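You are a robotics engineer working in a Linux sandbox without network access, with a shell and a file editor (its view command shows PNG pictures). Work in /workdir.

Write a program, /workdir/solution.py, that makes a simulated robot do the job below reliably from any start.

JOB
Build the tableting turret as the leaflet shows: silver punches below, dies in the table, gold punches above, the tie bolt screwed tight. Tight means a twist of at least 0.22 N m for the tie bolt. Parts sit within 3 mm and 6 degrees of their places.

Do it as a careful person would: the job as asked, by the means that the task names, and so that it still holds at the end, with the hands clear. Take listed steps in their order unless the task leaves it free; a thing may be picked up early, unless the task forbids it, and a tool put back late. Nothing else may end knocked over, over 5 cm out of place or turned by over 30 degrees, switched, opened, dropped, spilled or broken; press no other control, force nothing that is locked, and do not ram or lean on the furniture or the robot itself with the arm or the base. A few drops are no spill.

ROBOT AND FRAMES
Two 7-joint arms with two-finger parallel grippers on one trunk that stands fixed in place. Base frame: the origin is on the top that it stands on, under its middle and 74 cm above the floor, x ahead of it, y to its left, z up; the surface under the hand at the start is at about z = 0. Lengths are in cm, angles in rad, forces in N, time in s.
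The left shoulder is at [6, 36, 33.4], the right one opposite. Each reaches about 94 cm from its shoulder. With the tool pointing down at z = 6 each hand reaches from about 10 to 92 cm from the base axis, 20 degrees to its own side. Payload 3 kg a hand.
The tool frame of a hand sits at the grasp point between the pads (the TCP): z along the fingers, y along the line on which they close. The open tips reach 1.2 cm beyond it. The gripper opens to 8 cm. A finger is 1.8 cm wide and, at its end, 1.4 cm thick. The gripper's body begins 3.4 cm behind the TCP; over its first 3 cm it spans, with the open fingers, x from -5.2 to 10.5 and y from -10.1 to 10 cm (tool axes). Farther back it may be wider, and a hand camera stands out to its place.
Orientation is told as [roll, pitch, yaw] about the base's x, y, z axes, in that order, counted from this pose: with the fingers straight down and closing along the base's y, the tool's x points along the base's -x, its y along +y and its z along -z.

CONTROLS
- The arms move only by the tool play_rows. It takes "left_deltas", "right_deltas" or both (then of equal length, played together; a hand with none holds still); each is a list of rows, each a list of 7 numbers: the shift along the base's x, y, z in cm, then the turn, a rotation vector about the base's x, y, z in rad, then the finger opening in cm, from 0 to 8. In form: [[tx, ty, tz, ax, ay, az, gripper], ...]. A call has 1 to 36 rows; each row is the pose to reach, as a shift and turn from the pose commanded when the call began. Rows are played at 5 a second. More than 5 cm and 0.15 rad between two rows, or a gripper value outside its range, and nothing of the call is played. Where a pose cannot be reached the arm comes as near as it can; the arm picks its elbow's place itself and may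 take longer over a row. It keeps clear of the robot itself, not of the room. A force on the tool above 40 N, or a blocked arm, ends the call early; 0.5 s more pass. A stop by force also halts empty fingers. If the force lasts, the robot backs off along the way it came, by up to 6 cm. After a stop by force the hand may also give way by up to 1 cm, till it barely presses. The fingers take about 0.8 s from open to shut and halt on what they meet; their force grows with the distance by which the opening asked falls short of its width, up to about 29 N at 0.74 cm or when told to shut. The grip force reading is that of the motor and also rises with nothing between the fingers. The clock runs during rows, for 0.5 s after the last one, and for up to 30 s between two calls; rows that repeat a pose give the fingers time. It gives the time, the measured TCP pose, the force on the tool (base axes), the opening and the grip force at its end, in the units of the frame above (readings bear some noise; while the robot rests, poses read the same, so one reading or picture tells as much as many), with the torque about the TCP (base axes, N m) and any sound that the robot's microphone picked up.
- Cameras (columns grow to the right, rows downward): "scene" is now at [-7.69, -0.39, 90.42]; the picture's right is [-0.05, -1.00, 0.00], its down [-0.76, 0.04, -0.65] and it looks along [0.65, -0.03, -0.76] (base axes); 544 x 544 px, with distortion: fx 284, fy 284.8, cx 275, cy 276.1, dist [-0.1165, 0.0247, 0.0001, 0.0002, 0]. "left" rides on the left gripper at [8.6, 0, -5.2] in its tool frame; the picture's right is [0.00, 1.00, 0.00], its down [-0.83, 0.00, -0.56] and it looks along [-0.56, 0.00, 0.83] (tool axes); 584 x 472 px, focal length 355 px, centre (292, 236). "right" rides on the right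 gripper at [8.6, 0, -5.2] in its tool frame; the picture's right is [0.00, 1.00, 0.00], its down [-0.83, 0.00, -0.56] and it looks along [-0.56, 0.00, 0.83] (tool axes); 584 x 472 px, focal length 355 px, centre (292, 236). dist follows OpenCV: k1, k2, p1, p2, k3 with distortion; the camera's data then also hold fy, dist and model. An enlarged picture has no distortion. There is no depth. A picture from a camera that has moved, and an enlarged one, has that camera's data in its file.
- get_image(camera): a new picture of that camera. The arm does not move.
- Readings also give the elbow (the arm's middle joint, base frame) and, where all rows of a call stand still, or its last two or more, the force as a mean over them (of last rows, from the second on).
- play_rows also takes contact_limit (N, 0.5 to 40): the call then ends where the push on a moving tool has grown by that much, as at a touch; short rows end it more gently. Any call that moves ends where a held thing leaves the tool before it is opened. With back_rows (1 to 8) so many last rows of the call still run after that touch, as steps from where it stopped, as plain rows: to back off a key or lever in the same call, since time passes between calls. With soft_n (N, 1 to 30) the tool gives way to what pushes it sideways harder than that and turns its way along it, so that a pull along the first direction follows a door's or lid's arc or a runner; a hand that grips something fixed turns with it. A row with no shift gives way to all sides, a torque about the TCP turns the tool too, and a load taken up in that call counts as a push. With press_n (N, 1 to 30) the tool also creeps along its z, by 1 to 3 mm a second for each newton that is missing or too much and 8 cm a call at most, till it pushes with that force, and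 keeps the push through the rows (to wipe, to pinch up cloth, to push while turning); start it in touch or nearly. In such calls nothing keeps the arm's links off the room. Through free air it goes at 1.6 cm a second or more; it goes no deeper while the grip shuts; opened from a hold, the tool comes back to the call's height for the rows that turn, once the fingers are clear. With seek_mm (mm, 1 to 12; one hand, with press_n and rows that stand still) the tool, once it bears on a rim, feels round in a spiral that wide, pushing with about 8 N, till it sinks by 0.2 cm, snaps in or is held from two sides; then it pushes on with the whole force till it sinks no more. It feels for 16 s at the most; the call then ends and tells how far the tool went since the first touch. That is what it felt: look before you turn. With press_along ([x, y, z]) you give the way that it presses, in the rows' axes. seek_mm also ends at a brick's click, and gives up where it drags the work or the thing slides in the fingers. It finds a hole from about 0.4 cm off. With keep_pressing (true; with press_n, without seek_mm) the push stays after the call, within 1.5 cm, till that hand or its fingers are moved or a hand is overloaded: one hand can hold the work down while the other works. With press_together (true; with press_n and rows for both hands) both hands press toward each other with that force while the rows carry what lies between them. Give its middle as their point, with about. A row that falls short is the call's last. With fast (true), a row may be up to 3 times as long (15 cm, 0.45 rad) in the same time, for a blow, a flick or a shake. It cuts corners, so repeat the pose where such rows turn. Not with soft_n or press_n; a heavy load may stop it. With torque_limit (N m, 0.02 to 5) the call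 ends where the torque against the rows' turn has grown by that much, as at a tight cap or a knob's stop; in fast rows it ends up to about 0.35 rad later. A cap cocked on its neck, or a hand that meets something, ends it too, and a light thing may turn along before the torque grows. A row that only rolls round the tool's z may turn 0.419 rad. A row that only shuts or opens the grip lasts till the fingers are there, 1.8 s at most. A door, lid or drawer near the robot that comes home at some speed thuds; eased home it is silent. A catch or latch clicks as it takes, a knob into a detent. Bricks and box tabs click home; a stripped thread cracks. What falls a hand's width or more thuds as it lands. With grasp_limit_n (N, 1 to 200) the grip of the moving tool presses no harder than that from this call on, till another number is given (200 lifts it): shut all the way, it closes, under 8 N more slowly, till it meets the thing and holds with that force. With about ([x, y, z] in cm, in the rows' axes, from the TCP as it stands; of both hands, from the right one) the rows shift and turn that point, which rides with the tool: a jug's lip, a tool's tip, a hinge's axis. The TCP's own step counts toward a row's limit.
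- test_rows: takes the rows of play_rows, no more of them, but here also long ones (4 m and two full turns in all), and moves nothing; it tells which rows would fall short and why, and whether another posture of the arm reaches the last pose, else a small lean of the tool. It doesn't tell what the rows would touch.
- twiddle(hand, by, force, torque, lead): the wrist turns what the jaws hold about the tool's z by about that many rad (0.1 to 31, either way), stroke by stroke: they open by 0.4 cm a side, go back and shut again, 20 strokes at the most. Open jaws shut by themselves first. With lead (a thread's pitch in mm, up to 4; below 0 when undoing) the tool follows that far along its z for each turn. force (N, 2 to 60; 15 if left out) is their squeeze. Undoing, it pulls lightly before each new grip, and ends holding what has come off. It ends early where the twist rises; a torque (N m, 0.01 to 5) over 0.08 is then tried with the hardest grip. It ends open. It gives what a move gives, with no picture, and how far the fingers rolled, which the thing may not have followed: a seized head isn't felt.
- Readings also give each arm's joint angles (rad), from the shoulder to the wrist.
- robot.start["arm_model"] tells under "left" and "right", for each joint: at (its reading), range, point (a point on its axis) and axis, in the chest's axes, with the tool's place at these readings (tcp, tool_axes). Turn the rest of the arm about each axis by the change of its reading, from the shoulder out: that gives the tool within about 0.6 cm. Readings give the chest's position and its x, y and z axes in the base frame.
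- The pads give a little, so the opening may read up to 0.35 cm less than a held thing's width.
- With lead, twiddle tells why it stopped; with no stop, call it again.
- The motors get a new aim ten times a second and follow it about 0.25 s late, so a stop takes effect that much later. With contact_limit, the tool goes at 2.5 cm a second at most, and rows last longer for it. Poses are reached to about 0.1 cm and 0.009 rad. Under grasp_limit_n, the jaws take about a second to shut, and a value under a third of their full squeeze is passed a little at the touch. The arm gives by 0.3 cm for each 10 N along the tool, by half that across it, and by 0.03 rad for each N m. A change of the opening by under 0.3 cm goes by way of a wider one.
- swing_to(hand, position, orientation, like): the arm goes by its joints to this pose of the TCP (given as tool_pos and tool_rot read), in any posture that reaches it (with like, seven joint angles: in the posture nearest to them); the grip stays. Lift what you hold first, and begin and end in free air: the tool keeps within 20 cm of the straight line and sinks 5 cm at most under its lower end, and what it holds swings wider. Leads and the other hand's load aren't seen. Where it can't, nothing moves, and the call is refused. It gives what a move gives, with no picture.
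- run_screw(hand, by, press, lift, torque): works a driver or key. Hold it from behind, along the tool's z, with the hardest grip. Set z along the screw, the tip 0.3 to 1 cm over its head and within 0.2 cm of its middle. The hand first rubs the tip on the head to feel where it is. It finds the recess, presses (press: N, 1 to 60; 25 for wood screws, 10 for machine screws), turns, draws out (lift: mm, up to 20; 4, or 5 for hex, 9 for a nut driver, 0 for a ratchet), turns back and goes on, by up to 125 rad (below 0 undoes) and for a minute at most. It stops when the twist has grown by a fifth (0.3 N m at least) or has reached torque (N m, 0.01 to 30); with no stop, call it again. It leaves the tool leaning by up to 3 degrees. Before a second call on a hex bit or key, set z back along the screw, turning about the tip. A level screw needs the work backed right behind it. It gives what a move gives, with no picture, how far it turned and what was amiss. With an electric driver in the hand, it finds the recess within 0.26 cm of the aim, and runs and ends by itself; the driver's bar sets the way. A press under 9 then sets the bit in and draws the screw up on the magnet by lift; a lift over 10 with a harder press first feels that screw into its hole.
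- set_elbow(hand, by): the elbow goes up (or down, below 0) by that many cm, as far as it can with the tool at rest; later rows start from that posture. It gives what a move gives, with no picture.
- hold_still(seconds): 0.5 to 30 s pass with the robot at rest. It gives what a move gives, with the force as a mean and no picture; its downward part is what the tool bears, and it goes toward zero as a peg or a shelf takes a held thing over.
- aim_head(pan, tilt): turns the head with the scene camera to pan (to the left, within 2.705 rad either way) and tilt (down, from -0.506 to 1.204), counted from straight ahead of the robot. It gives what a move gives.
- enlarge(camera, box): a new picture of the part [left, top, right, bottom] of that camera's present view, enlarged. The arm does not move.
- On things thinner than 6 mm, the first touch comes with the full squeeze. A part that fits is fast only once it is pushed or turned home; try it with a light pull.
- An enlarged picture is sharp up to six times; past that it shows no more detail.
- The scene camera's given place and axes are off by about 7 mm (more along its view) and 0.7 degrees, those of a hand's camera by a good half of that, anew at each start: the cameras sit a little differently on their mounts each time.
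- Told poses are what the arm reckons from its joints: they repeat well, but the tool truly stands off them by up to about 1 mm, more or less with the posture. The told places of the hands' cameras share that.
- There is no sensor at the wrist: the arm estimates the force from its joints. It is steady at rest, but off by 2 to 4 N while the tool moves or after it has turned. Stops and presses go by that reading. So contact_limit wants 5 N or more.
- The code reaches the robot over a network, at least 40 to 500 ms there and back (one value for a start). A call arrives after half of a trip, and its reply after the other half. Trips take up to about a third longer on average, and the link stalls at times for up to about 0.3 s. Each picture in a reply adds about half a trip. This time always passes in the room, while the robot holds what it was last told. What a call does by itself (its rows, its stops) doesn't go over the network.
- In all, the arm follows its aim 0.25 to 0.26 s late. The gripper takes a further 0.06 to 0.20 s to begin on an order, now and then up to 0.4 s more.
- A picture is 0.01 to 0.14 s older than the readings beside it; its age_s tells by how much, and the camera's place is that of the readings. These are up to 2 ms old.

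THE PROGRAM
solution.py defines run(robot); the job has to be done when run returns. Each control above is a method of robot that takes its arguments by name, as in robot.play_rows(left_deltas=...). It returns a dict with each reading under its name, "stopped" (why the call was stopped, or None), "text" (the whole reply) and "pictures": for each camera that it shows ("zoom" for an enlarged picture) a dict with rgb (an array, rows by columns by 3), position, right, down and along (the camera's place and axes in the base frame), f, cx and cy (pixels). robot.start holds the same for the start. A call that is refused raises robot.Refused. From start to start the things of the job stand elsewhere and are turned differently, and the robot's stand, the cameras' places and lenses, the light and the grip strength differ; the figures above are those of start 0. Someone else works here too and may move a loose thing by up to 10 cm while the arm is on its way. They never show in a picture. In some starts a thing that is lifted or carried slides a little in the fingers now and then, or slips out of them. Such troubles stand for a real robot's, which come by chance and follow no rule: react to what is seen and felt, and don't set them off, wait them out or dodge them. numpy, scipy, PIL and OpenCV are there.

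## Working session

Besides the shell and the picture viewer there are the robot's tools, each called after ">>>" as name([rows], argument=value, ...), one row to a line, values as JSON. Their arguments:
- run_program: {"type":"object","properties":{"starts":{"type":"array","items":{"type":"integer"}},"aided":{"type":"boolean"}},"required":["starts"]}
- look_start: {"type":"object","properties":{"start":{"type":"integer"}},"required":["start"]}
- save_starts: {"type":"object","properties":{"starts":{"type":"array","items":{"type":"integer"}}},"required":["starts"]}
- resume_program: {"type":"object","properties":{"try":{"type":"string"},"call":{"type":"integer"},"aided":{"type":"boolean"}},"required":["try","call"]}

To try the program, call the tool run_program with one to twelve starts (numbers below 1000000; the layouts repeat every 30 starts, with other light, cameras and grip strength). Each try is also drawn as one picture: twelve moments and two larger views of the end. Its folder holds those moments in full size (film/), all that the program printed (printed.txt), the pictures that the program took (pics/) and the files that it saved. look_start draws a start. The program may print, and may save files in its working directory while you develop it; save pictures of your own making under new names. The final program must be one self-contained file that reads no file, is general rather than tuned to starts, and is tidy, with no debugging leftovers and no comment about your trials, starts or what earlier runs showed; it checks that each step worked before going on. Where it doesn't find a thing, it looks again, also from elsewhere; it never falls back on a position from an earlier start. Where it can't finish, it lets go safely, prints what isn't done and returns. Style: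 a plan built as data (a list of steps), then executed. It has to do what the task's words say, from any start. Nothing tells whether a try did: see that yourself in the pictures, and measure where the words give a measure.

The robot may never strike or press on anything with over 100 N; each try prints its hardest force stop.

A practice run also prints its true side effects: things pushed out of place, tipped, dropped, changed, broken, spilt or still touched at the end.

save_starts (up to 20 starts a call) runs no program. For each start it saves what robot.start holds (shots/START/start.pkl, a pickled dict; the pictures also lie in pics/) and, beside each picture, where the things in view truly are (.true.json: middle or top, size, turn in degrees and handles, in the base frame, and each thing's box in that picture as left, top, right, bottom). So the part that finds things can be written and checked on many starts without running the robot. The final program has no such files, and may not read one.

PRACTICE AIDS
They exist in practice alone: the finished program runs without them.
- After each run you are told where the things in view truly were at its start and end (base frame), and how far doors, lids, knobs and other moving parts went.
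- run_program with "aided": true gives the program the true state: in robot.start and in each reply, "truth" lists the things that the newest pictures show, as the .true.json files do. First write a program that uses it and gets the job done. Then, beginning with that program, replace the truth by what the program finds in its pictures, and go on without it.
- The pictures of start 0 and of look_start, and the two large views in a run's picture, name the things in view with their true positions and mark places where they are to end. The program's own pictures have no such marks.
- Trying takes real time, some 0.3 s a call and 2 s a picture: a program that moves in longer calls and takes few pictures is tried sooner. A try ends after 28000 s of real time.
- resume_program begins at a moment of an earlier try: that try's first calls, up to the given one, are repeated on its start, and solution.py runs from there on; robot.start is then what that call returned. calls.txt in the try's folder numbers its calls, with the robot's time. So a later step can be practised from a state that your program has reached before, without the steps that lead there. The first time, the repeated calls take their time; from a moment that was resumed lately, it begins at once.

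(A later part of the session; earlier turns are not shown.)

>>> run_program(starts=[1,10,38,56], aided=true)

```text
start 1: the program ran to its end; ended at 1806 s after 757 calls; force stops 0; side effects: none; picture: runs/025_start1/film.png
truly, at the start (base frame, cm): turret base middle [25.5, 3.0, 6.6], turned -90.0 degrees; die table middle [16.1, 18.7, 3.9], turned -91.0 degrees; punch guide middle [24.9, -18.3, 2.2], turned -100.0 degrees; lower punch middle [41.5, 34.3, 7.5], turned -87.0 degrees; ring die middle [40.2, 2.8, 1.1], turned 176.0 degrees; upper punch middle [45.9, -5.3, 7.5], turned -102.0 degrees; lower punch middle [41.8, 28.8, 7.5], turned -87.0 degrees; ring die middle [25.1, 34.6, 1.5], turned 137.0 degrees; upper punch middle [44.7, -10.7, 7.5], turned -102.0 degrees; lower punch middle [42.1, 23.3, 7.5], turned -87.0 degrees; ring die middle [28.4, 14.2, 1.1], turned 115.0 degrees; upper punch middle [43.5, -16.1, 7.5], turned -102.0 degrees; lower punch middle [42.5, 17.9, 7.5], turned -87.0 degrees; ring die middle [35.8, 42.3, 1.1], turned 82.0 degrees; upper punch middle [42.3, -21.4, 7.5], turned -102.0 degrees; tie bolt middle [31.5, -40.8, 1.2], turned 117.0 degrees
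truly, at the end (base frame, cm): turret base middle [25.5, 3.0, 6.6], turned -90.0 degrees; die table middle [25.5, 3.0, 16.2], turned -1.0 degrees; punch guide middle [25.4, 3.0, 21.6], turned -91.0 degrees; lower punch middle [21.7, 3.0, 7.9], turned -92.0 degrees; upper punch middle [29.2, 2.9, 21.2], turned -160.0 degrees; ring die middle [21.6, 3.0, 14.3], turned 35.0 degrees; upper punch middle [25.5, 6.8, 21.2], turned -77.0 degrees; upper punch middle [25.4, -0.8, 21.2], turned -93.0 degrees; upper punch middle [21.6, 3.0, 21.2], turned -14.0 degrees; tie bolt middle [25.5, 3.0, 19.3], turned -83.0 degrees
check the upper punches: the punch guide could not be found
find the parts: the punch guide could not be found
find the parts: the punch guide could not be found
find the parts: the punch guide could not be found
find the parts: the punch guide could not be found
find the parts: the punch guide could not be found
find the parts: the punch guide could not be found
Not done: find the parts; check the upper punches

start 10: the program ran to its end; ended at 1725 s after 754 calls; force stops 0; side effects: none; picture: runs/025_start10/film.png
truly, at the start (base frame, cm): turret base middle [24.8, -7.4, 6.6], turned -92.0 degrees; die table middle [28.8, 9.6, 3.9], turned -74.0 degrees; punch guide middle [22.6, -28.9, 2.2], turned -164.0 degrees; lower punch middle [44.1, 22.7, 7.5], turned -90.0 degrees; ring die middle [8.4, 9.8, 1.1], turned -11.0 degrees; upper punch middle [38.5, -16.7, 7.5], turned -92.0 degrees; lower punch middle [44.2, 17.2, 7.5], turned -90.0 degrees; ring die middle [36.1, 32.0, 1.1], turned 115.0 degrees; upper punch middle [38.3, -22.2, 7.5], turned -92.0 degrees; lower punch middle [44.2, 11.7, 7.5], turned -90.0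 degrees; ring die middle [15.2, 3.7, 1.1], turned -6.0 degrees; upper punch middle [38.1, -27.7, 7.5], turned -92.0 degrees; lower punch middle [44.2, 6.2, 7.5], turned -90.0 degrees; ring die middle [27.4, 28.2, 1.5], turned 146.0 degrees; upper punch middle [37.9, -33.2, 7.5], turned -92.0 degrees; tie bolt middle [45.9, -29.9, 1.2], turned 175.0 degrees
truly, at the end (base frame, cm): turret base middle [24.8, -7.4, 6.6], turned -92.0 degrees; die table middle [24.8, -7.4, 16.3], turned -92.0 degrees; punch guide middle [24.8, -7.4, 21.6], turned 86.0 degrees; lower punch middle [21.0, -7.2, 7.9], turned -179.0 degrees; upper punch middle [28.6, -7.6, 21.2], turned -23.0 degrees; upper punch middle [25.0, -3.6, 21.2], turned -105.0 degrees; upper punch middle [24.6, -11.2, 21.2], turned -96.0 degrees; ring die middle [21.0, -7.2, 14.3], turned 54.0 degrees; upper punch middle [21.0, -7.2, 21.2], turned 177.0 degrees; tie bolt middle [24.8, -7.4, 19.3], turned -106.0 degrees
check the upper punches: the punch guide could not be found
find the parts: the punch guide could not be found
find the parts: the punch guide could not be found
find the parts: the punch guide could not be found
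find the parts: the punch guide could not be found
find the parts: the punch guide could not be found
find the parts: the punch guide could not be found
Not done: find the parts; check the upper punches

start 38: the program ran to its end; ended at 532 s after 211 calls; force stops 0; side effects: none; picture: runs/025_start38/film.png
truly, at the start (base frame, cm): turret base middle [75.6, -0.3, 6.6], turned 82.0 degrees; die table middle [75.0, -19.5, 3.9], turned 102.0 degrees; punch guide middle [86.0, 21.8, 2.2], turned -64.0 degrees; lower punch middle [61.6, -35.2, 7.5], turned 89.0 degrees; ring die middle [49.4, -29.9, 1.1], turned 154.0 degrees; upper punch middle [61.0, 3.0, 7.5], turned 90.0 degrees; lower punch middle [61.7, -29.7, 7.5], turned 89.0 degrees; ring die middle [53.5, -13.1, 1.1], turned -114.0 degrees; upper punch middle [61.0, 8.5, 7.5], turned 90.0 degrees; lower punch middle [61.8, -24.2, 7.5], turned 89.0 degrees; ring die middle [72.5, -46.7, 1.1], turned 81.0 degrees; upper punch middle [61.0, 14.0, 7.5], turned 90.0 degrees; lower punch middle [62.0, -18.7, 7.5], turned 89.0 degrees; ring die middle [87.1, -14.1, 1.1], turned -150.0 degrees; upper punch middle [61.0, 19.5, 7.5], turned 90.0 degrees; tie bolt middle [54.3, -1.6, 1.2], turned -174.0 degrees
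truly, at the end (base frame, cm): turret base middle [72.2, -2.2, 6.6], turned 81.0 degrees; die table middle [73.5, 42.0, 3.9], turned -150.0 degrees; punch guide middle [86.0, 21.8, 2.2], turned -64.0 degrees; lower punch middle [68.5, -1.6, 7.9], turned 157.0 degrees; ring die middle [49.4, -29.9, 1.1], turned 154.0 degrees; upper punch middle [61.0, 3.0, 7.5], turned 90.0 degrees; lower punch middle [71.6, -5.9, 7.9], turned 111.0 degrees; ring die middle [53.5, -13.1, 1.1], turned -114.0 degrees; upper punch middle [61.0, 8.5, 7.5], turned 90.0 degrees; lower punch middle [72.8, 1.6, 7.9], turned -174.0 degrees; ring die middle [72.5, -46.7, 1.1], turned 81.0 degrees; upper punch middle [61.0, 14.0, 7.5], turned 90.0 degrees; lower punch middle [75.9, -2.8, 7.9], turned 118.0 degrees; ring die middle [87.1, -14.1, 1.1], turned -150.0 degrees; upper punch middle [61.0, 19.5, 7.5], turned 90.0 degrees; tie bolt middle [54.3, -1.6, 1.2], turned -174.0 degrees
check the die table over the punches: the lower punch does not rest at its place
fit lower punch 4 of 4: the lower punch is not where it should be
fit lower punch 4 of 4: no lower punch can be taken to its seat
fit lower punch 4 of 4: no lower punch can be taken to its seat
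fit lower punch 4 of 4: no lower punch can be taken to its seat
fit lower punch 4 of 4: no lower punch can be taken to its seat
fit lower punch 4 of 4: no lower punch can be taken to its seat
Not done: fit lower punch 4 of 4; check the die table over the punches; fit ring die 1 of 4; fit ring die 2 of 4; fit ring die 3 of 4; fit ring die 4 of 4; check the dies; fit the punch guide; fit the tie bolt; screw the tie bolt tight; fit upper punch 1 of 4; fit upper punch 2 of 4; fit upper punch 3 of 4; fit upper punch 4 of 4; check the upper punches

start 56: the program ran to its end; ended at 565 s after 243 calls; force stops 0; side effects: none; picture: runs/025_start56/film.png
truly, at the start (base frame, cm): turret base middle [26.2, 1.8, 6.6], turned -87.0 degrees; die table middle [22.9, 18.5, 3.9], turned -79.0 degrees; punch guide middle [13.7, -17.1, 2.2], turned -41.0 degrees; lower punch middle [42.6, 30.0, 7.5], turned -91.0 degrees; ring die middle [36.2, 47.3, 1.1], turned -66.0 degrees; upper punch middle [39.5, -3.8, 7.5], turned -90.0 degrees; lower punch middle [42.5, 24.5, 7.5], turned -91.0 degrees; ring die middle [22.0, 29.9, 1.5], turned -66.0 degrees; upper punch middle [39.5, -9.3, 7.5], turned -90.0 degrees; lower punch middle [42.4, 19.0, 7.5], turned -91.0 degrees; ring die middle [11.5, 11.2, 1.1], turned -32.0 degrees; upper punch middle [39.5, -14.8, 7.5], turned -90.0 degrees; lower punch middle [42.2, 13.5, 7.5], turned -91.0 degrees; ring die middle [2.6, 16.9, 1.1], turned -6.0 degrees; upper punch middle [39.4, -20.3, 7.5], turned -90.0 degrees; tie bolt middle [47.4, 0.9, 1.2], turned -8.0 degrees
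truly, at the end (base frame, cm): turret base middle [26.2, 1.8, 6.6], turned -87.0 degrees; die table middle [26.2, 1.8, 16.3], turned -87.0 degrees; punch guide middle [13.7, -17.1, 2.2], turned -41.0 degrees; lower punch middle [22.3, 1.7, 7.9], turned -84.0 degrees; ring die middle [30.0, 2.0, 14.3], turned -107.0 degrees; upper punch middle [39.5, -3.8, 7.5], turned -90.0 degrees; lower punch middle [26.0, 5.7, 7.9], turned -116.0 degrees; ring die middle [26.0, 5.7, 14.3], turned 27.0 degrees; upper punch middle [39.5, -9.3, 7.5], turned -90.0 degrees; lower punch middle [26.4, -1.9, 7.9], turned -87.0 degrees; ring die middle [26.4, -1.9, 14.3], turned -74.0 degrees; upper punch middle [39.5, -14.8, 7.5], turned -90.0 degrees; lower punch middle [30.0, 2.0, 7.9], turned -145.0 degrees; ring die middle [22.4, 1.6, 14.3], turned -153.0 degrees; upper punch middle [39.4, -20.3, 7.5], turned -90.0 degrees; tie bolt middle [47.4, 0.9, 1.2], turned -8.0 degrees
fit ring die 4 of 4: the ring die does not rest at its place
fit ring die 4 of 4: no ring die can be taken to its seat
fit ring die 4 of 4: no ring die can be taken to its seat
fit ring die 4 of 4: no ring die can be taken to its seat
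fit ring die 4 of 4: no ring die can be taken to its seat
fit ring die 4 of 4: no ring die can be taken to its seat
Not done: fit ring die 4 of 4; check the dies; fit the punch guide; fit the tie bolt; screw the tie bolt tight; fit upper punch 1 of 4; fit upper punch 2 of 4; fit upper punch 3 of 4; fit upper punch 4 of 4; check the upper punches
```

```bash
cd /workdir; cat > my/dbg.sh <<'EOF'
#!/bin/bash
# dbg.sh run pattern before after [max]
grep -m${5:-1} -B$3 -A$4 -E "$2" /workdir/runs/$1/debug.txt | sed "s/np.float64//g; s/ cpu[0-9]*//; s/'//g; s/, /,/g" | cut -c1-250
EOF
chmod +x my/dbg.sh; my/dbg.sh 025_start1 TROUBLE 1 9; echo; my/dbg.sh 025_start1 "STEP check the upper" 0 5; echo; my/dbg.sh 025_start10 TROUBLE 1 6; echo;  my/dbg.sh 025_start10 nudge 0 8; echo;  my/dbg.sh 025_start10 "STEP check the upper" 0 4; echo; my/dbg.sh 025_start38 "STEP check the lower" 0 40; echo; my/dbg.sh 025_start56 TROUBLE 12 0
```

```text
[390 1006s]    examined [25.3,2.9,21.6] [([25.3,2.9,21.6],0,0.51),([25.3,2.9,21.6],0,0.51),([25.3,2.9,21.6],1,0.46),([25.3,2.9,21.6],1,0.46)]
[438 1110s] TROUBLE the punch guide could not be found 
[443 1121s]    examined [25.3,2.9,21.6] [([25.3,2.9,21.6],0,0.52),([25.3,2.9,21.6],0,0.51),([25.3,2.9,21.6],0,0.47),([25.3,2.9,21.6],0,0.47)]
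[491 1225s] TROUBLE the punch guide could not be found 
[496 1236s]    examined [25.3,2.9,21.6] [([25.3,2.9,21.6],0,0.52),([25.3,2.9,21.6],0,0.51),([25.3,2.9,21.6],1,0.47),([25.3,2.9,21.6],1,0.47)]
[544 1340s] TROUBLE the punch guide could not be found 
[549 1351s]    examined [25.3,2.9,21.6] [([25.3,2.9,21.6],0,0.52),([25.3,2.9,21.5],0,0.51),([25.3,2.9,21.5],1,0.46),([25.3,2.9,21.5],1,0.46)]
[597 1456s] TROUBLE the punch guide could not be found 
[602 1467s]    examined [25.3,2.9,21.6] [([25.3,2.9,21.6],0,0.51),([25.3,2.9,21.6],0,0.51),([25.3,2.9,21.6],1,0.46),([25.3,2.9,21.6],1,0.46)]
[650 1573s] TROUBLE the punch guide could not be found 
[655 1583s]    examined [25.3,2.9,21.6] [([25.3,2.9,21.6],0,0.51),([25.3,2.9,21.6],0,0.51),([25.3,2.9,21.6],1,0.47),([25.3,2.9,21.6],1,0.47)]

[381 990s] STEP check the upper punches 
[386 999s]    host 0.29 0.58 moved [-0.08,-0.03,-0.0] (off,[-0.09,-0.1,0.04],tilt,0,yaw,(-0.1))
[386 999s]    rest punch guide 0.61 moved [0.03,0.0,-0.16] (off,[-0.09,-0.1,0.04],tilt,0,yaw,(-0.1))
[390 1006s]    examined [25.3,2.9,21.6] [([25.3,2.9,21.6],0,0.51),([25.3,2.9,21.6],0,0.51),([25.3,2.9,21.6],1,0.46),([25.3,2.9,21.6],1,0.46)]
[438 1110s] TROUBLE the punch guide could not be found 
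[443 1121s]    examined [25.3,2.9,21.6] [([25.3,2.9,21.6],0,0.52),([25.3,2.9,21.6],0,0.51),([25.3,2.9,21.6],0,0.47),([25.3,2.9,21.6],0,0.47)]

[388 950s]    examined [24.8,-7.2,21.6] [([24.8,-7.3,21.6],0,0.52),([24.8,-7.2,21.5],0,0.5),([24.9,-7.3,21.5],0,0.46),([24.9,-7.3,21.5],0,0.46)]
[435 1048s] TROUBLE the punch guide could not be found 
[440 1058s]    examined [24.8,-7.2,21.6] [([24.9,-7.3,21.6],0,0.52),([24.9,-7.3,21.5],0,0.52),([24.9,-7.3,21.4],2,0.47),([24.9,-7.3,21.4],2,0.47)]
[488 1161s] TROUBLE the punch guide could not be found 
[493 1171s]    examined [24.8,-7.2,21.6] [([24.9,-7.3,21.5],0,0.52),([24.9,-7.3,21.6],0,0.51),([24.9,-7.2,21.5],2,0.47),([24.9,-7.2,21.5],2,0.47)]
[541 1273s] TROUBLE the punch guide could not be found 
[546 1283s]    examined [24.8,-7.2,21.6] [([24.9,-7.3,21.6],0,0.52),([24.9,-7.3,21.5],0,0.52),([24.9,-7.3,21.4],1,0.47),([24.9,-7.3,21.4],1,0.47)]
[594 1384s] TROUBLE the punch guide could not be found 

[244 531s]    drag nudge [43.35,-35.04,0.0] [1.0,0.0,0.0] 6.5 0.06
[256 559s]    examined [46.0,-29.8,1.2] [([46.6,-29.8,1.0],83,0.8),([46.6,-29.8,1.1],82,0.75),([46.6,-29.8,1.1],82,0.75),([50.1,-17.3,1.1],94,0.62)]
[258 566s]    found tie bolt [46.62,-29.77,1.05] lean 83.3 False (off,[0.02,0.13,-0.15],tilt,83)
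[258 566s]    drag nudge [44.81,-34.54,0.0] [0.97,-0.26,0.0] 6.5 0.07
[269 588s]    examined [46.6,-29.8,1.0] [([48.0,-29.8,1.2],83,0.8),([48.0,-29.7,1.1],83,0.72),([48.0,-29.7,1.1],83,0.72),([47.9,-30.1,0.7],96,0.55)]
[272 598s]    found tie bolt [47.96,-29.75,1.2] lean 83.3 False (off,[-0.04,0.05,-0.0],tilt,83)
[272 598s] take tie bolt [48.0,-29.8,1.2] right cost 3.35 w 0.8 tilt 120
[275 607s]    seen 0.65 moved [-0.11,0.0,-0.0] (off,[-0.15,0.05,-0.0],tilt,83)
[278 612s]    shut 0.64 err [0.02,-0.09,0.03] F [-0.1,-1.1,2.3]

[378 932s] STEP check the upper punches 
[383 941s]    host 0.3 0.59 moved [-0.06,-0.05,-0.0] (off,[0.02,0.17,0.04],tilt,0,yaw,(0.6))
[383 941s]    rest punch guide 0.64 moved [0.05,-0.02,-0.2] (off,[0.02,0.17,0.04],tilt,0,yaw,(0.6))
[388 950s]    examined [24.8,-7.2,21.6] [([24.8,-7.3,21.6],0,0.52),([24.8,-7.2,21.5],0,0.5),([24.9,-7.3,21.5],0,0.46),([24.9,-7.3,21.5],0,0.46)]
[435 1048s] TROUBLE the punch guide could not be found 

[115 269s] STEP check the lower punches 
[119 277s]    host 0.72 0.96 moved [0.03,0.05,-0.0] (off,[-0.04,0.18,-0.03],tilt,0,yaw,(-0.3))
[119 277s]    rest lower punch 0.91 moved [0.04,0.0,0.04] (off,[-0.09,0.19,-0.03],tilt,0)
[119 277s]    rest lower punch 0.86 moved [-0.01,0.04,0.04] (off,[-0.06,0.13,-0.03],tilt,0)
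[119 277s]    rest lower punch 0.89 moved [-0.0,0.03,-0.03] (off,[-0.03,0.13,-0.03],tilt,0)
[119 277s]    rest lower punch 0.7 moved [-0.02,0.0,-0.03] (off,[0.01,0.16,-0.03],tilt,0)
[119 277s] STEP fit the die table 
[119 277s] take die table [75.0,-19.4,3.9] right cost 0.32 w 3.0 tilt 0
[121 281s]    seen 0.99 moved [0.03,0.01,0.0] (off,[-0.01,0.15,-0.05],tilt,0,yaw,(0.0))
[124 286s]    shut 2.99 err [-0.04,-0.03,0.04] F [-0.9,-2.1,1.8]
[125 288s]    put [72.2,-2.0,12.4] cost 0.19
[128 291s]    held (off,[-0.04,0.03,0.0],tilt,0,yaw,(0.4)) grip 0.14 0.96 0.0 w 2.99
[128 291s]    host 0.36 0.69 moved [0.01,0.02,-0.0] (off,[-0.03,0.2,-0.03],tilt,0,yaw,(-0.1))
[131 298s]    lowered; left 0.54 err [0.01,-0.04] F [-0.4,-1.0,-6.1]
[132 316s]     # play_rows [the right tool went since the first touch: [-0.07,-0.02,-0.49]]
[133 317s]    lowered; left -0.05 err [-0.02,0.02] F [1.4,-2.3,-1.5]
[136 319s]    host 1.0 0.97 moved [-0.04,-0.0,0.0] (off,[-0.07,0.19,-0.01],tilt,0,yaw,(0.4))
[136 319s]    rest die table 0.97 moved [-0.01,-0.01,0.04] (off,[-0.07,0.19,-0.01],tilt,0,yaw,(0.4))
[136 319s] STEP check the die table over the punches 
[140 326s]    host 1.0 0.96 moved [-0.02,-0.04,0.0] (off,[-0.09,0.15,-0.01],tilt,0,yaw,(0.3))
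[140 326s]    rest lower punch 0.54 moved [0.06,-0.03,0.16] (off,[-0.14,0.19,-0.03],tilt,0)
[145 335s]    examined [68.4,-1.4,7.9] [([68.4,-1.5,7.9],0,0.84),([68.5,-1.5,7.9],0,0.83),([69.9,-1.5,8.0],13,0.82),([69.9,-1.5,8.0],13,0.82)]
[145 335s]    found lower punch [68.36,-1.41,7.87] lean 0.0 True (off,[-0.14,0.19,-0.03],tilt,0)
[145 335s]    rest lower punch 0.66 moved [-0.01,0.02,0.28] (off,[-0.13,0.11,-0.03],tilt,0)
[145 335s]    rest lower punch 0.77 moved [-0.01,0.01,0.15] (off,[-0.05,0.1,-0.03],tilt,0)
[145 335s]    rest lower punch 0.46 moved [0.02,0.04,0.14] (off,[-0.05,0.11,-0.03],tilt,0)
[152 355s]    examined [75.9,-2.7,7.9] [([75.9,-2.7,7.9],0,0.79),([75.9,-2.6,7.9],0,0.77),([75.9,-2.6,7.9],1,0.74),([75.9,-2.6,7.9],1,0.74)]
[162 379s]    examined [74.4,-27.4,1.1] [([61.5,-21.4,9.5],23,0.87),([61.5,-21.4,9.5],23,0.87),([61.3,-32.5,9.5],21,0.82),([61.3,-32.5,9.5],21,0.82)]
[162 379s]    found lower punch [61.49,-21.43,9.46] lean 22.59 False (off,[-10.11,-15.53,1.56],tilt,0)
[162 379s] TROUBLE the lower punch does not rest at its place 
[162 379s] take die table [72.1,-2.0,16.3] left cost 1.14 w 3.0 tilt 0
[166 402s]    seen 0.98 moved [-0.04,0.01,0.0] (off,[-0.13,0.17,-0.01],tilt,0,yaw,(0.4))
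[169 408s]    shut 2.99 err [-0.0,0.0,0.01] F [2.4,-2.1,1.3]
[170 409s]    put [73.3,42.0,0.0] cost 0.31
[173 413s]    held (off,[-0.14,0.05,0.1],tilt,0,yaw,(-0.1)) grip 0.09 0.97 0.01 w 2.99
[175 419s]    lowered; left 0.04 err [0.02,0.05] F [-0.4,1.0,-4.6]
[178 422s]    seen 0.99 moved [0.19,0.06,0.0] (off,[-0.04,0.06,-0.05],tilt,0,yaw,(-0.0))
[178 422s] take lower punch [61.5,-21.4,9.5] right cost 5.99 w 1.9 tilt 60
[181 430s]    seen 0.32 moved [0.4,0.43,-0.0] (off,[-9.71,-15.1,1.56],tilt,0)
[181 430s] TROUBLE the lower punch is not where it should be 
[185 437s]    examined [61.5,-21.4,9.5] [([67.0,-34.4,1.0],92,0.61),([67.0,-34.6,0.9],91,0.55),([67.0,-34.6,0.9],91,0.55),([64.0,-25.5,9.5],22,0.51)]

[217 482s] STEP fit ring die 4 of 4 
[217 482s] take ring die [2.9,16.8,1.1] right cost 2.92 w 3.0 tilt 15
[221 510s]    seen 0.91 moved [-0.24,0.04,0.0] (off,[0.05,-0.04,0.01],tilt,0)
[224 515s]    shut 2.88 err [-0.04,0.05,-0.02] F [1.2,0.6,0.9]
[225 516s]    put [22.5,1.6,13.2] cost 1.15
[230 525s]    held (off,[0.02,0.05,0.04],tilt,0) grip 0.11 0.93 0.0 w 2.88
[230 525s]    host 0.9 0.97 moved [-0.03,0.01,0.0] (off,[0.05,0.04,-0.01],tilt,0,yaw,(0.2))
[233 531s]    lowered; left 0.03 err [0.01,0.06] F [-0.4,-0.9,0.1]
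[236 534s]    host 1.0 0.99 moved [0.02,-0.01,0.0] (off,[0.08,0.03,-0.01],tilt,0,yaw,(0.1))
[236 534s]    rest ring die 0.87 moved [0.02,-0.01,0.41] (off,[0.08,0.03,0.03],tilt,0)
[241 543s]    examined [22.5,1.6,14.3] [([37.5,-2.4,6.9],90,1.0),([22.5,1.7,14.6],8,0.98),([22.5,1.7,14.6],11,0.97),([22.5,1.7,14.6],11,0.97)]
[241 543s]    found ring die [37.54,-2.38,6.86] lean 90.0 False (off,[7.54,-4.38,-7.44],tilt,0)
[241 543s] TROUBLE the ring die does not rest at its place 
```

```bash
cd /workdir && wc -l src/*.py && cat src/a_head.py src/b_things.py
```

```text
   98 src/a_head.py
  220 src/b_things.py
  107 src/c_kin.py
  339 src/d_vision.py
  242 src/e_motion.py
  134 src/f_grasp.py
  349 src/g_scene.py
  453 src/h_job.py
 1942 total
"""Builds the tableting turret: lower punches, die table, dies, guide, tie bolt, upper punches.

Lengths are in cm and angles in rad. A pose is a 4 x 4 matrix in the base frame. A part's own
frame stands at the middle of its underside, with z up as it sits in the finished turret.
"""
from collections import Counter
from contextlib import suppress
from copy import copy
from dataclasses import dataclass, replace

import cv2
import numpy as np
from scipy import fft, ndimage
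from scipy.sparse import csgraph
from scipy.spatial.transform import Rotation

X, Y, Z = np.eye(3)
QUARTER = np.pi / 2
BENCH = np.array([[-5.0, -56.0], [104.0, 56.0]])        # the part of the bench that the hands can reach


class Trouble(Exception):
    """A step did not work out; it may be tried again once the things that it lost track of are found."""

    def __init__(self, what, *lost):
        super().__init__(what)
        self.lost = lost


# ---------------------------------------------------------------- poses

def unit(v):
    return v / np.maximum(np.linalg.norm(v, axis=-1, keepdims=True), 1e-12)


def pose(position=(0, 0, 0), axes=np.eye(3)):
    T = np.eye(4)
    T[:3, :3], T[:3, 3] = axes, position
    return T


def turn(rotvec):
    return pose(axes=Rotation.from_rotvec(rotvec).as_matrix())


def shifts(way, first, last, step):
    return np.array([pose(length * way) for length in np.arange(first, last + 1e-6, step)])


def rotvec(T):
    return Rotation.from_matrix(T[:3, :3]).as_rotvec()


def apply(T, points):
    """Points (n x 3) carried by one pose or by a stack of poses."""
    return np.asarray(points, float) @ np.swapaxes(T[..., :3, :3], -1, -2) + T[..., None, :3, 3]


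def heading(T):
    return np.arctan2(T[1, 0], T[0, 0])


def roll_pitch_yaw(T):
    level = turn(-heading(T) * Z) @ T
    return [float(a) for a in (np.arctan2(-level[1, 2], level[1, 1]), np.arctan2(-level[2, 0], level[0, 0]), heading(T))]


def lean(T):
    return np.arccos(np.clip(T[2, 2], -1, 1))


def wrap(angle, period=2 * np.pi):
    return (angle + period / 2) % period - period / 2


def around(count):
    return np.arange(count) * 2 * np.pi / count


def cheapest(spots, costs, spacing, count):
    """The indices of the cheapest spots that lie at least so far apart."""
    chosen, costs = [], costs.copy()
    while len(chosen) < count and np.isfinite(costs.min()):
        chosen.append(costs.argmin())
        costs[norm(spots - spots[chosen[-1]], axis=1) < spacing] = np.inf
    return chosen


def spots_in(area, step):
    xs, ys = (np.arange(low, high + 1e-6, step) for low, high in np.transpose(area))
    return np.array([(x, y, 0) for x in xs for y in ys])


inv = np.linalg.inv
norm = np.linalg.norm
DOWN = pose(axes=np.diag([-1.0, 1.0, -1.0]))


# ---------------------------------------------------------------- the things of the job

PITCH_RADIUS = 3.8          # the four stations stand on this circle
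RACK_PITCH = 5.5
PUNCH_LENGTH = 13.34
SLOT_FLOOR, TRAY_FLOOR = 0.8, 0.4
STATIONS = [PITCH_RADIUS * np.array([np.cos(a), np.sin(a), 0]) for a in around(4)]


@dataclass(eq=False)
class Kind:
    """The shape of a thing, and the edges by which it is found."""
    name: str
    face: float                 # height of the face that shows best from above
    period: float = 0.0         # turn about z after which it looks the same; 0 if it is round
    stack: tuple = ()           # round sections: radius, bottom, top
    boxes: tuple = ()           # square sections: pose, half sizes
    rings: tuple = ()           # round edges: x, y, z, radius
    corners: tuple = ()         # a closed run of straight edges
    sides: tuple = ()           # round sections whose outline shows
    pockets: tuple = ()         # round edges through which one can look a little way down
    hue: str = "grey"
    grid: float = 0.14          # cell size for searching

    def __post_init__(self):
        points, ways = [np.empty((0, 3))], [np.empty((0, 3))]
        for x, y, z, radius in self.rings:
            a = around(int(20 + 10 * radius))
            points.append(np.c_[x + radius * np.cos(a), y + radius * np.sin(a), z + 0 * a])
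            ways.append(np.c_[-np.sin(a), np.cos(a), 0 * a])
        for a, b in zip(self.corners, np.roll(self.corners, -1, axis=0)):
            points.append(np.linspace(a, b, int(norm(b - a) * 2.5))[1:-1])
            ways.append(unit(b - a) + 0 * points[-1])
        self.points, self.ways = np.vstack(points), np.vstack(ways)
        self.height = self.stack[-1][2] if self.stack else self.face
        self.radius = max([r for r, _, _ in self.stack] + [norm(T[:3, 3]) + norm(half) for T, half in self.boxes])
        self.size = np.hypot(self.radius, self.height / 2)
        self.balls = np.array([ball for section in self.stack for ball in fill(*section)]).reshape(-1, 4)


def fill(radius, bottom, top):
    """Balls (x, y, z, radius) that stand for a round section."""
    r = min(radius, (top - bottom) / 2)
    return [((radius - r) * np.cos(a), (radius - r) * np.sin(a), z, r)
            for z in np.linspace(bottom + r, top - r, int(np.ceil((top - bottom - 2 * r) / 1.3 + 0.99)))
            for a in around(1 if r == radius else int(4 + 2 * radius))]


def stations(z, radius):
    return tuple((x, y, z, radius) for x, y, _ in STATIONS)


def block(name, length, width, height, floor=None, **more):
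    """A square block; given the height of a floor, a tray with a rim."""
    half = np.array([length, width, height]) / 2
    corners = [(x * half[0], y * half[1], height) for x, y in ((1, 1), (-1, 1), (-1, -1), (1, -1))]
    boxes = [(pose(), np.r_[half[:2], floor or height])]
    for way in (X, -X, Y, -Y) if floor else ():
        boxes.append((pose((half - 0.2) * way + half * Z), np.where(way, 0.2, half)))
    return Kind(name, height, boxes=tuple(boxes), corners=corners, grid=0.3, **more)


BASE = Kind("turret base", 3.6, QUARTER, grid=0.2,
            stack=((7.5, 0, 1.2), (5.8, 1.2, 3.6), (1.5, 3.6, 12.44), (1.2, 12.44, 13.14)),
            rings=((0, 0, 1.2, 7.37), (0, 0, 3.6, 5.75), (0, 0, 12.44, 1.5), (0, 0, 13.14, 0.54))
            + stations(3.6, 1.42))
TABLE = Kind("die table", 3.0, QUARTER, grid=0.2,
             stack=((5.8, 0, 3.0), (1.5, 3.0, 7.0), (1.2, 7.0, 7.7)),
             rings=((0, 0, 3.0, 5.75), (0, 0, 7.0, 1.46), (0, 0, 7.65, 0.49)) + stations(3.0, 1.6),
             pockets=stations(3.0, 1.5))
GUIDE = Kind("punch guide", 2.2, QUARTER, hue="blue", grid=0.2,
             stack=((5.4, 0, 2.2), (1.5, 2.2, 4.4)),
             rings=((0, 0, 2.2, 5.36), (0, 0, 4.4, 1.46), (0, 0, 4.35, 0.48)) + stations(2.15, 1.05))
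LOWER = Kind("lower punch", PUNCH_LENGTH,
             stack=((1.25, 0, 0.7), (0.95, 0.7, 10.4), (0.55, 10.4, PUNCH_LENGTH)),
             rings=((0, 0, PUNCH_LENGTH - 0.05, 0.5), (0, 0, 0.3, 1.25)),
             sides=((0.96, 1.2, 9.8), (0.55, 11.0, 13.2)))
UPPER = Kind("upper punch", PUNCH_LENGTH, hue="gold",
             stack=((0.55, 0, 2.6), (0.95, 2.6, 12.6), (1.25, 12.6, PUNCH_LENGTH)),
             rings=((0, 0, PUNCH_LENGTH - 0.08, 1.2), (0, 0, 0.03, 0.53)),
             sides=((0.96, 3.4, 12.1), (0.55, 0.2, 2.0)))
DIE = Kind("ring die", 2.22, grid=0.12,
           stack=((1.51, 0, 2.22),), rings=((0, 0, 2.22, 1.46), (0, 0, 2.22, 0.57)), sides=((1.51, 0.2, 2.0),))
BOLT = Kind("tie bolt", 13.7, grid=0.18,
            stack=((0.4, 0, 11.25), (1.08, 11.25, 11.9), (1.8, 11.9, 13.7)),
            rings=((0, 0, 13.65, 1.72), (0, 0, 11.95, 1.72), (0, 0, 11.25, 1.05), (0, 0, 11.2, 0.4), (0, 0, 0, 0.3)),
            sides=((0.37, 0.2, 11.2), (1.75, 12.0, 13.6)))
PLATES, RODS = (BASE, TABLE, GUIDE), (LOWER, UPPER, BOLT)
LOWER_SLOTS = (np.arange(4) - 1.5) * RACK_PITCH
UPPER_SLOTS, BOLT_SLOT = (np.arange(4) - 2) * RACK_PITCH, 2 * RACK_PITCH
LOWER_RACK = block("lower punch block", 22.4, 6.5, 3.0, period=np.pi,
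                   rings=tuple((x, 0, 3.0, 1.42) for x in LOWER_SLOTS))
UPPER_RACK = block("upper punch block", 27.8, 6.5, 5.35, period=2 * np.pi, hue="grey or gold",
                   rings=tuple((x, 0, 5.35, 1.08) for x in UPPER_SLOTS) + ((BOLT_SLOT, 0, 5.35, 0.52),))
TRAY = block("tray", 14.0, 13.0, 1.0, TRAY_FLOOR, period=np.pi, hue="blue")
LEAFLET = Kind("leaflet", 0.0, 2 * np.pi, grid=0.5,
               corners=((-21, 0, 0), (21, 0, 0), (21, 15, 26.4), (-21, 15, 26.4)),
               boxes=((pose((0, 9.24, 12.21)) @ turn(1.054 * X), np.array([21, 15.2, 2])),))
BEHIND_LEAFLET = Kind("what the leaflet hides", 0.0, boxes=((pose((0, 20, 12)), np.array([17, 5, 12])),
                                                            (pose((0, 32, 13)), np.array([27, 8, 13]))))
UNSEEN = Kind("what has not been seen yet", 0.0, boxes=((pose((62, 0, -20)), np.array([46, 56, 20])),))
POLE = Kind("head pole", 0.0, stack=((5.2, 0, 5),),
            boxes=((pose((-4, 0, 7)), np.array([9.5, 3.8, 3])),
                   (pose((-5, 0, 50)) @ turn(-0.056 * Y), np.array([3.4, 3.4, 48]))))
PEDESTAL = Kind("arm pedestal", 0.0, stack=((10.2, 0, 14), (9, 14, 39)),
                boxes=((pose((-5, 0, 0)), np.array([9, 11, 3])), (pose((-6, 0, 5)), np.array([8, 10, 5]))))


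@dataclass(frozen=True)
class Seat:
    """Where a kind of part goes in the turret."""
    height: float               # of its underside
    guide: Kind                 # the plate whose hole or spigot it meets first
    depth: float                # how far it goes on from there
    count: int = 1


SEATS = {LOWER: Seat(1.2, BASE, 2.4, 4), TABLE: Seat(12.44, BASE, 2.2), DIE: Seat(13.22, TABLE, 2.22, 4),
         GUIDE: Seat(19.44, TABLE, 0.7), BOLT: Seat(13.0, GUIDE, 10.85), UPPER: Seat(14.54, GUIDE, 7.1, 4)}
SLOTS = {LOWER: (LOWER_RACK, LOWER_SLOTS), UPPER: (UPPER_RACK, UPPER_SLOTS), BOLT: (UPPER_RACK, [BOLT_SLOT])}
STOCK = {LOWER_RACK: LOWER, UPPER_RACK: UPPER}


@dataclass(eq=False)
class Place:
    """Where a part may rest: in a hole of a host, or on the bench."""
    offset: np.ndarray
    host: object = None         # the turret base or a rack
    depth: float = 0.0          # how far the part goes in

    @property
    def pose(self):
        return self.host.pose @ self.offset if self.host else self.offset


@dataclass(eq=False)
class Thing:
    kind: Kind
    pose: np.ndarray
    place: Place = None         # the hole that it sits in
    support: float = 0.0        # how well the last pictures bore it out, up to 1

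    @property
    def host(self):
        return self.place and self.place.host

    @property
    def middle(self):
        return apply(self.pose, [self.kind.height / 2 * Z])[0]

    @property
    def upright(self):
        return lean(self.pose) < 0.35

    def edges(self, eye):
        """Points on the edges and outline that may show from the eye, and the edges' directions."""
        points, ways = [self.kind.points], [self.kind.ways]
        to_eye = apply(inv(self.pose), [eye])[0] * [1, 1, 0]
        for radius, bottom, top in self.kind.sides:
            share = radius / max(norm(to_eye), 1e-6)
            if share < 0.5:
                heights = np.linspace(bottom, top, int(4 + 4 * (top - bottom)))[:, None] * Z
                for side in np.array([-1, 1]) * np.sqrt(1 - share ** 2):
                    points.append(heights + radius * (share * unit(to_eye) + side * np.cross(Z, unit(to_eye))))
                    ways.append(Z + 0 * heights)
        return apply(self.pose, np.vstack(points)), np.vstack(ways) @ self.pose[:3, :3].T

    def hides(self, points, eye, grow):
        """Which points lie behind this thing, grown by so much, as seen from the eye."""
        back = inv(self.pose)
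        hidden = np.zeros(len(points), bool)
        start = apply(back, points)
        way = apply(back, [eye]) - start + 1e-9
        for *centre, radius in self.kind.pockets if grow > 0 else ():
            mouth = start + way * (centre[2] + 2 * grow - start[:, 2:]).clip(0) / way[:, 2:]
            inside = np.maximum(norm(start - centre, axis=1), norm(mouth - centre, axis=1)) < radius
            start[inside] = mouth[inside]
        a, b = (way[:, :2] ** 2).sum(1), (start[:, :2] * way[:, :2]).sum(1)
        for radius, bottom, top in self.kind.stack:
            root = np.sqrt(np.maximum(0, b * b - a * ((start[:, :2] ** 2).sum(1) - (radius + grow) ** 2)))
            ends = (np.array([[bottom - grow], [top + grow]]) - start[:, 2]) / way[:, 2]
            leaves = np.minimum((-b + root) / a, ends.max(0)).clip(None, 1)
            hidden |= np.maximum((-b - root) / a, ends.min(0)).clip(0) < leaves
        for place, half in self.kind.boxes:
            start = apply(inv(place) @ back, points)
            way = apply(inv(place) @ back, [eye]) - start + 1e-9
            ends = (np.array([-half - grow, half + grow])[:, None] - start) / way
            hidden |= ends.min(0).max(1).clip(0) < ends.max(0).min(1).clip(None, 1)
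        return hidden

    def distance(self, points):
        """Signed distance of points from the thing's surface."""
        local = apply(inv(self.pose), points)
        away = np.hypot(local[..., 0], local[..., 1])
        outs = [np.stack([away - r, np.abs(local[..., 2] - (a + b) / 2) - (b - a) / 2], -1)
                for r, a, b in self.kind.stack]
        outs += [np.abs(apply(inv(place), local)) - half for place, half in self.kind.boxes]
        return np.min([norm(out.clip(0), axis=-1) + out.max(-1).clip(None, 0) for out in outs], axis=0)


def slots(rack, kind):
    return [Place(pose((x, 0, SLOT_FLOOR)), rack, rack.kind.face - SLOT_FLOOR) for x in SLOTS[kind][1]]


def deviation(thing, other_pose):
    """How far the ends and the rim of a part are from where they would be in the other pose."""
    miss = inv(other_pose) @ thing.pose
    ends = np.array([0 * Z, thing.kind.height * Z])
    spin = abs(wrap(heading(miss), thing.kind.period)) if thing.kind.period else 0
    return max(*norm(apply(miss, ends) - ends, axis=1), PITCH_RADIUS * spin, 6 * lean(miss))


def lying(kind):
    """The pose in which a rod or a die rests on its side, its middle over the origin."""
    rims = np.array([(radius, z) for radius, bottom, top in kind.stack for z in (bottom, top)])
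    slopes = np.linspace(-0.2, 0.2, 401)[:, None]
    heights = (rims[:, 0] * np.cos(slopes) - (rims[:, 1] - kind.height / 2) * np.sin(slopes)).max(1)
    return pose(heights.min() * Z) @ turn((QUARTER - slopes[heights.argmin(), 0]) * Y) @ pose(-kind.height / 2 * Z)
```

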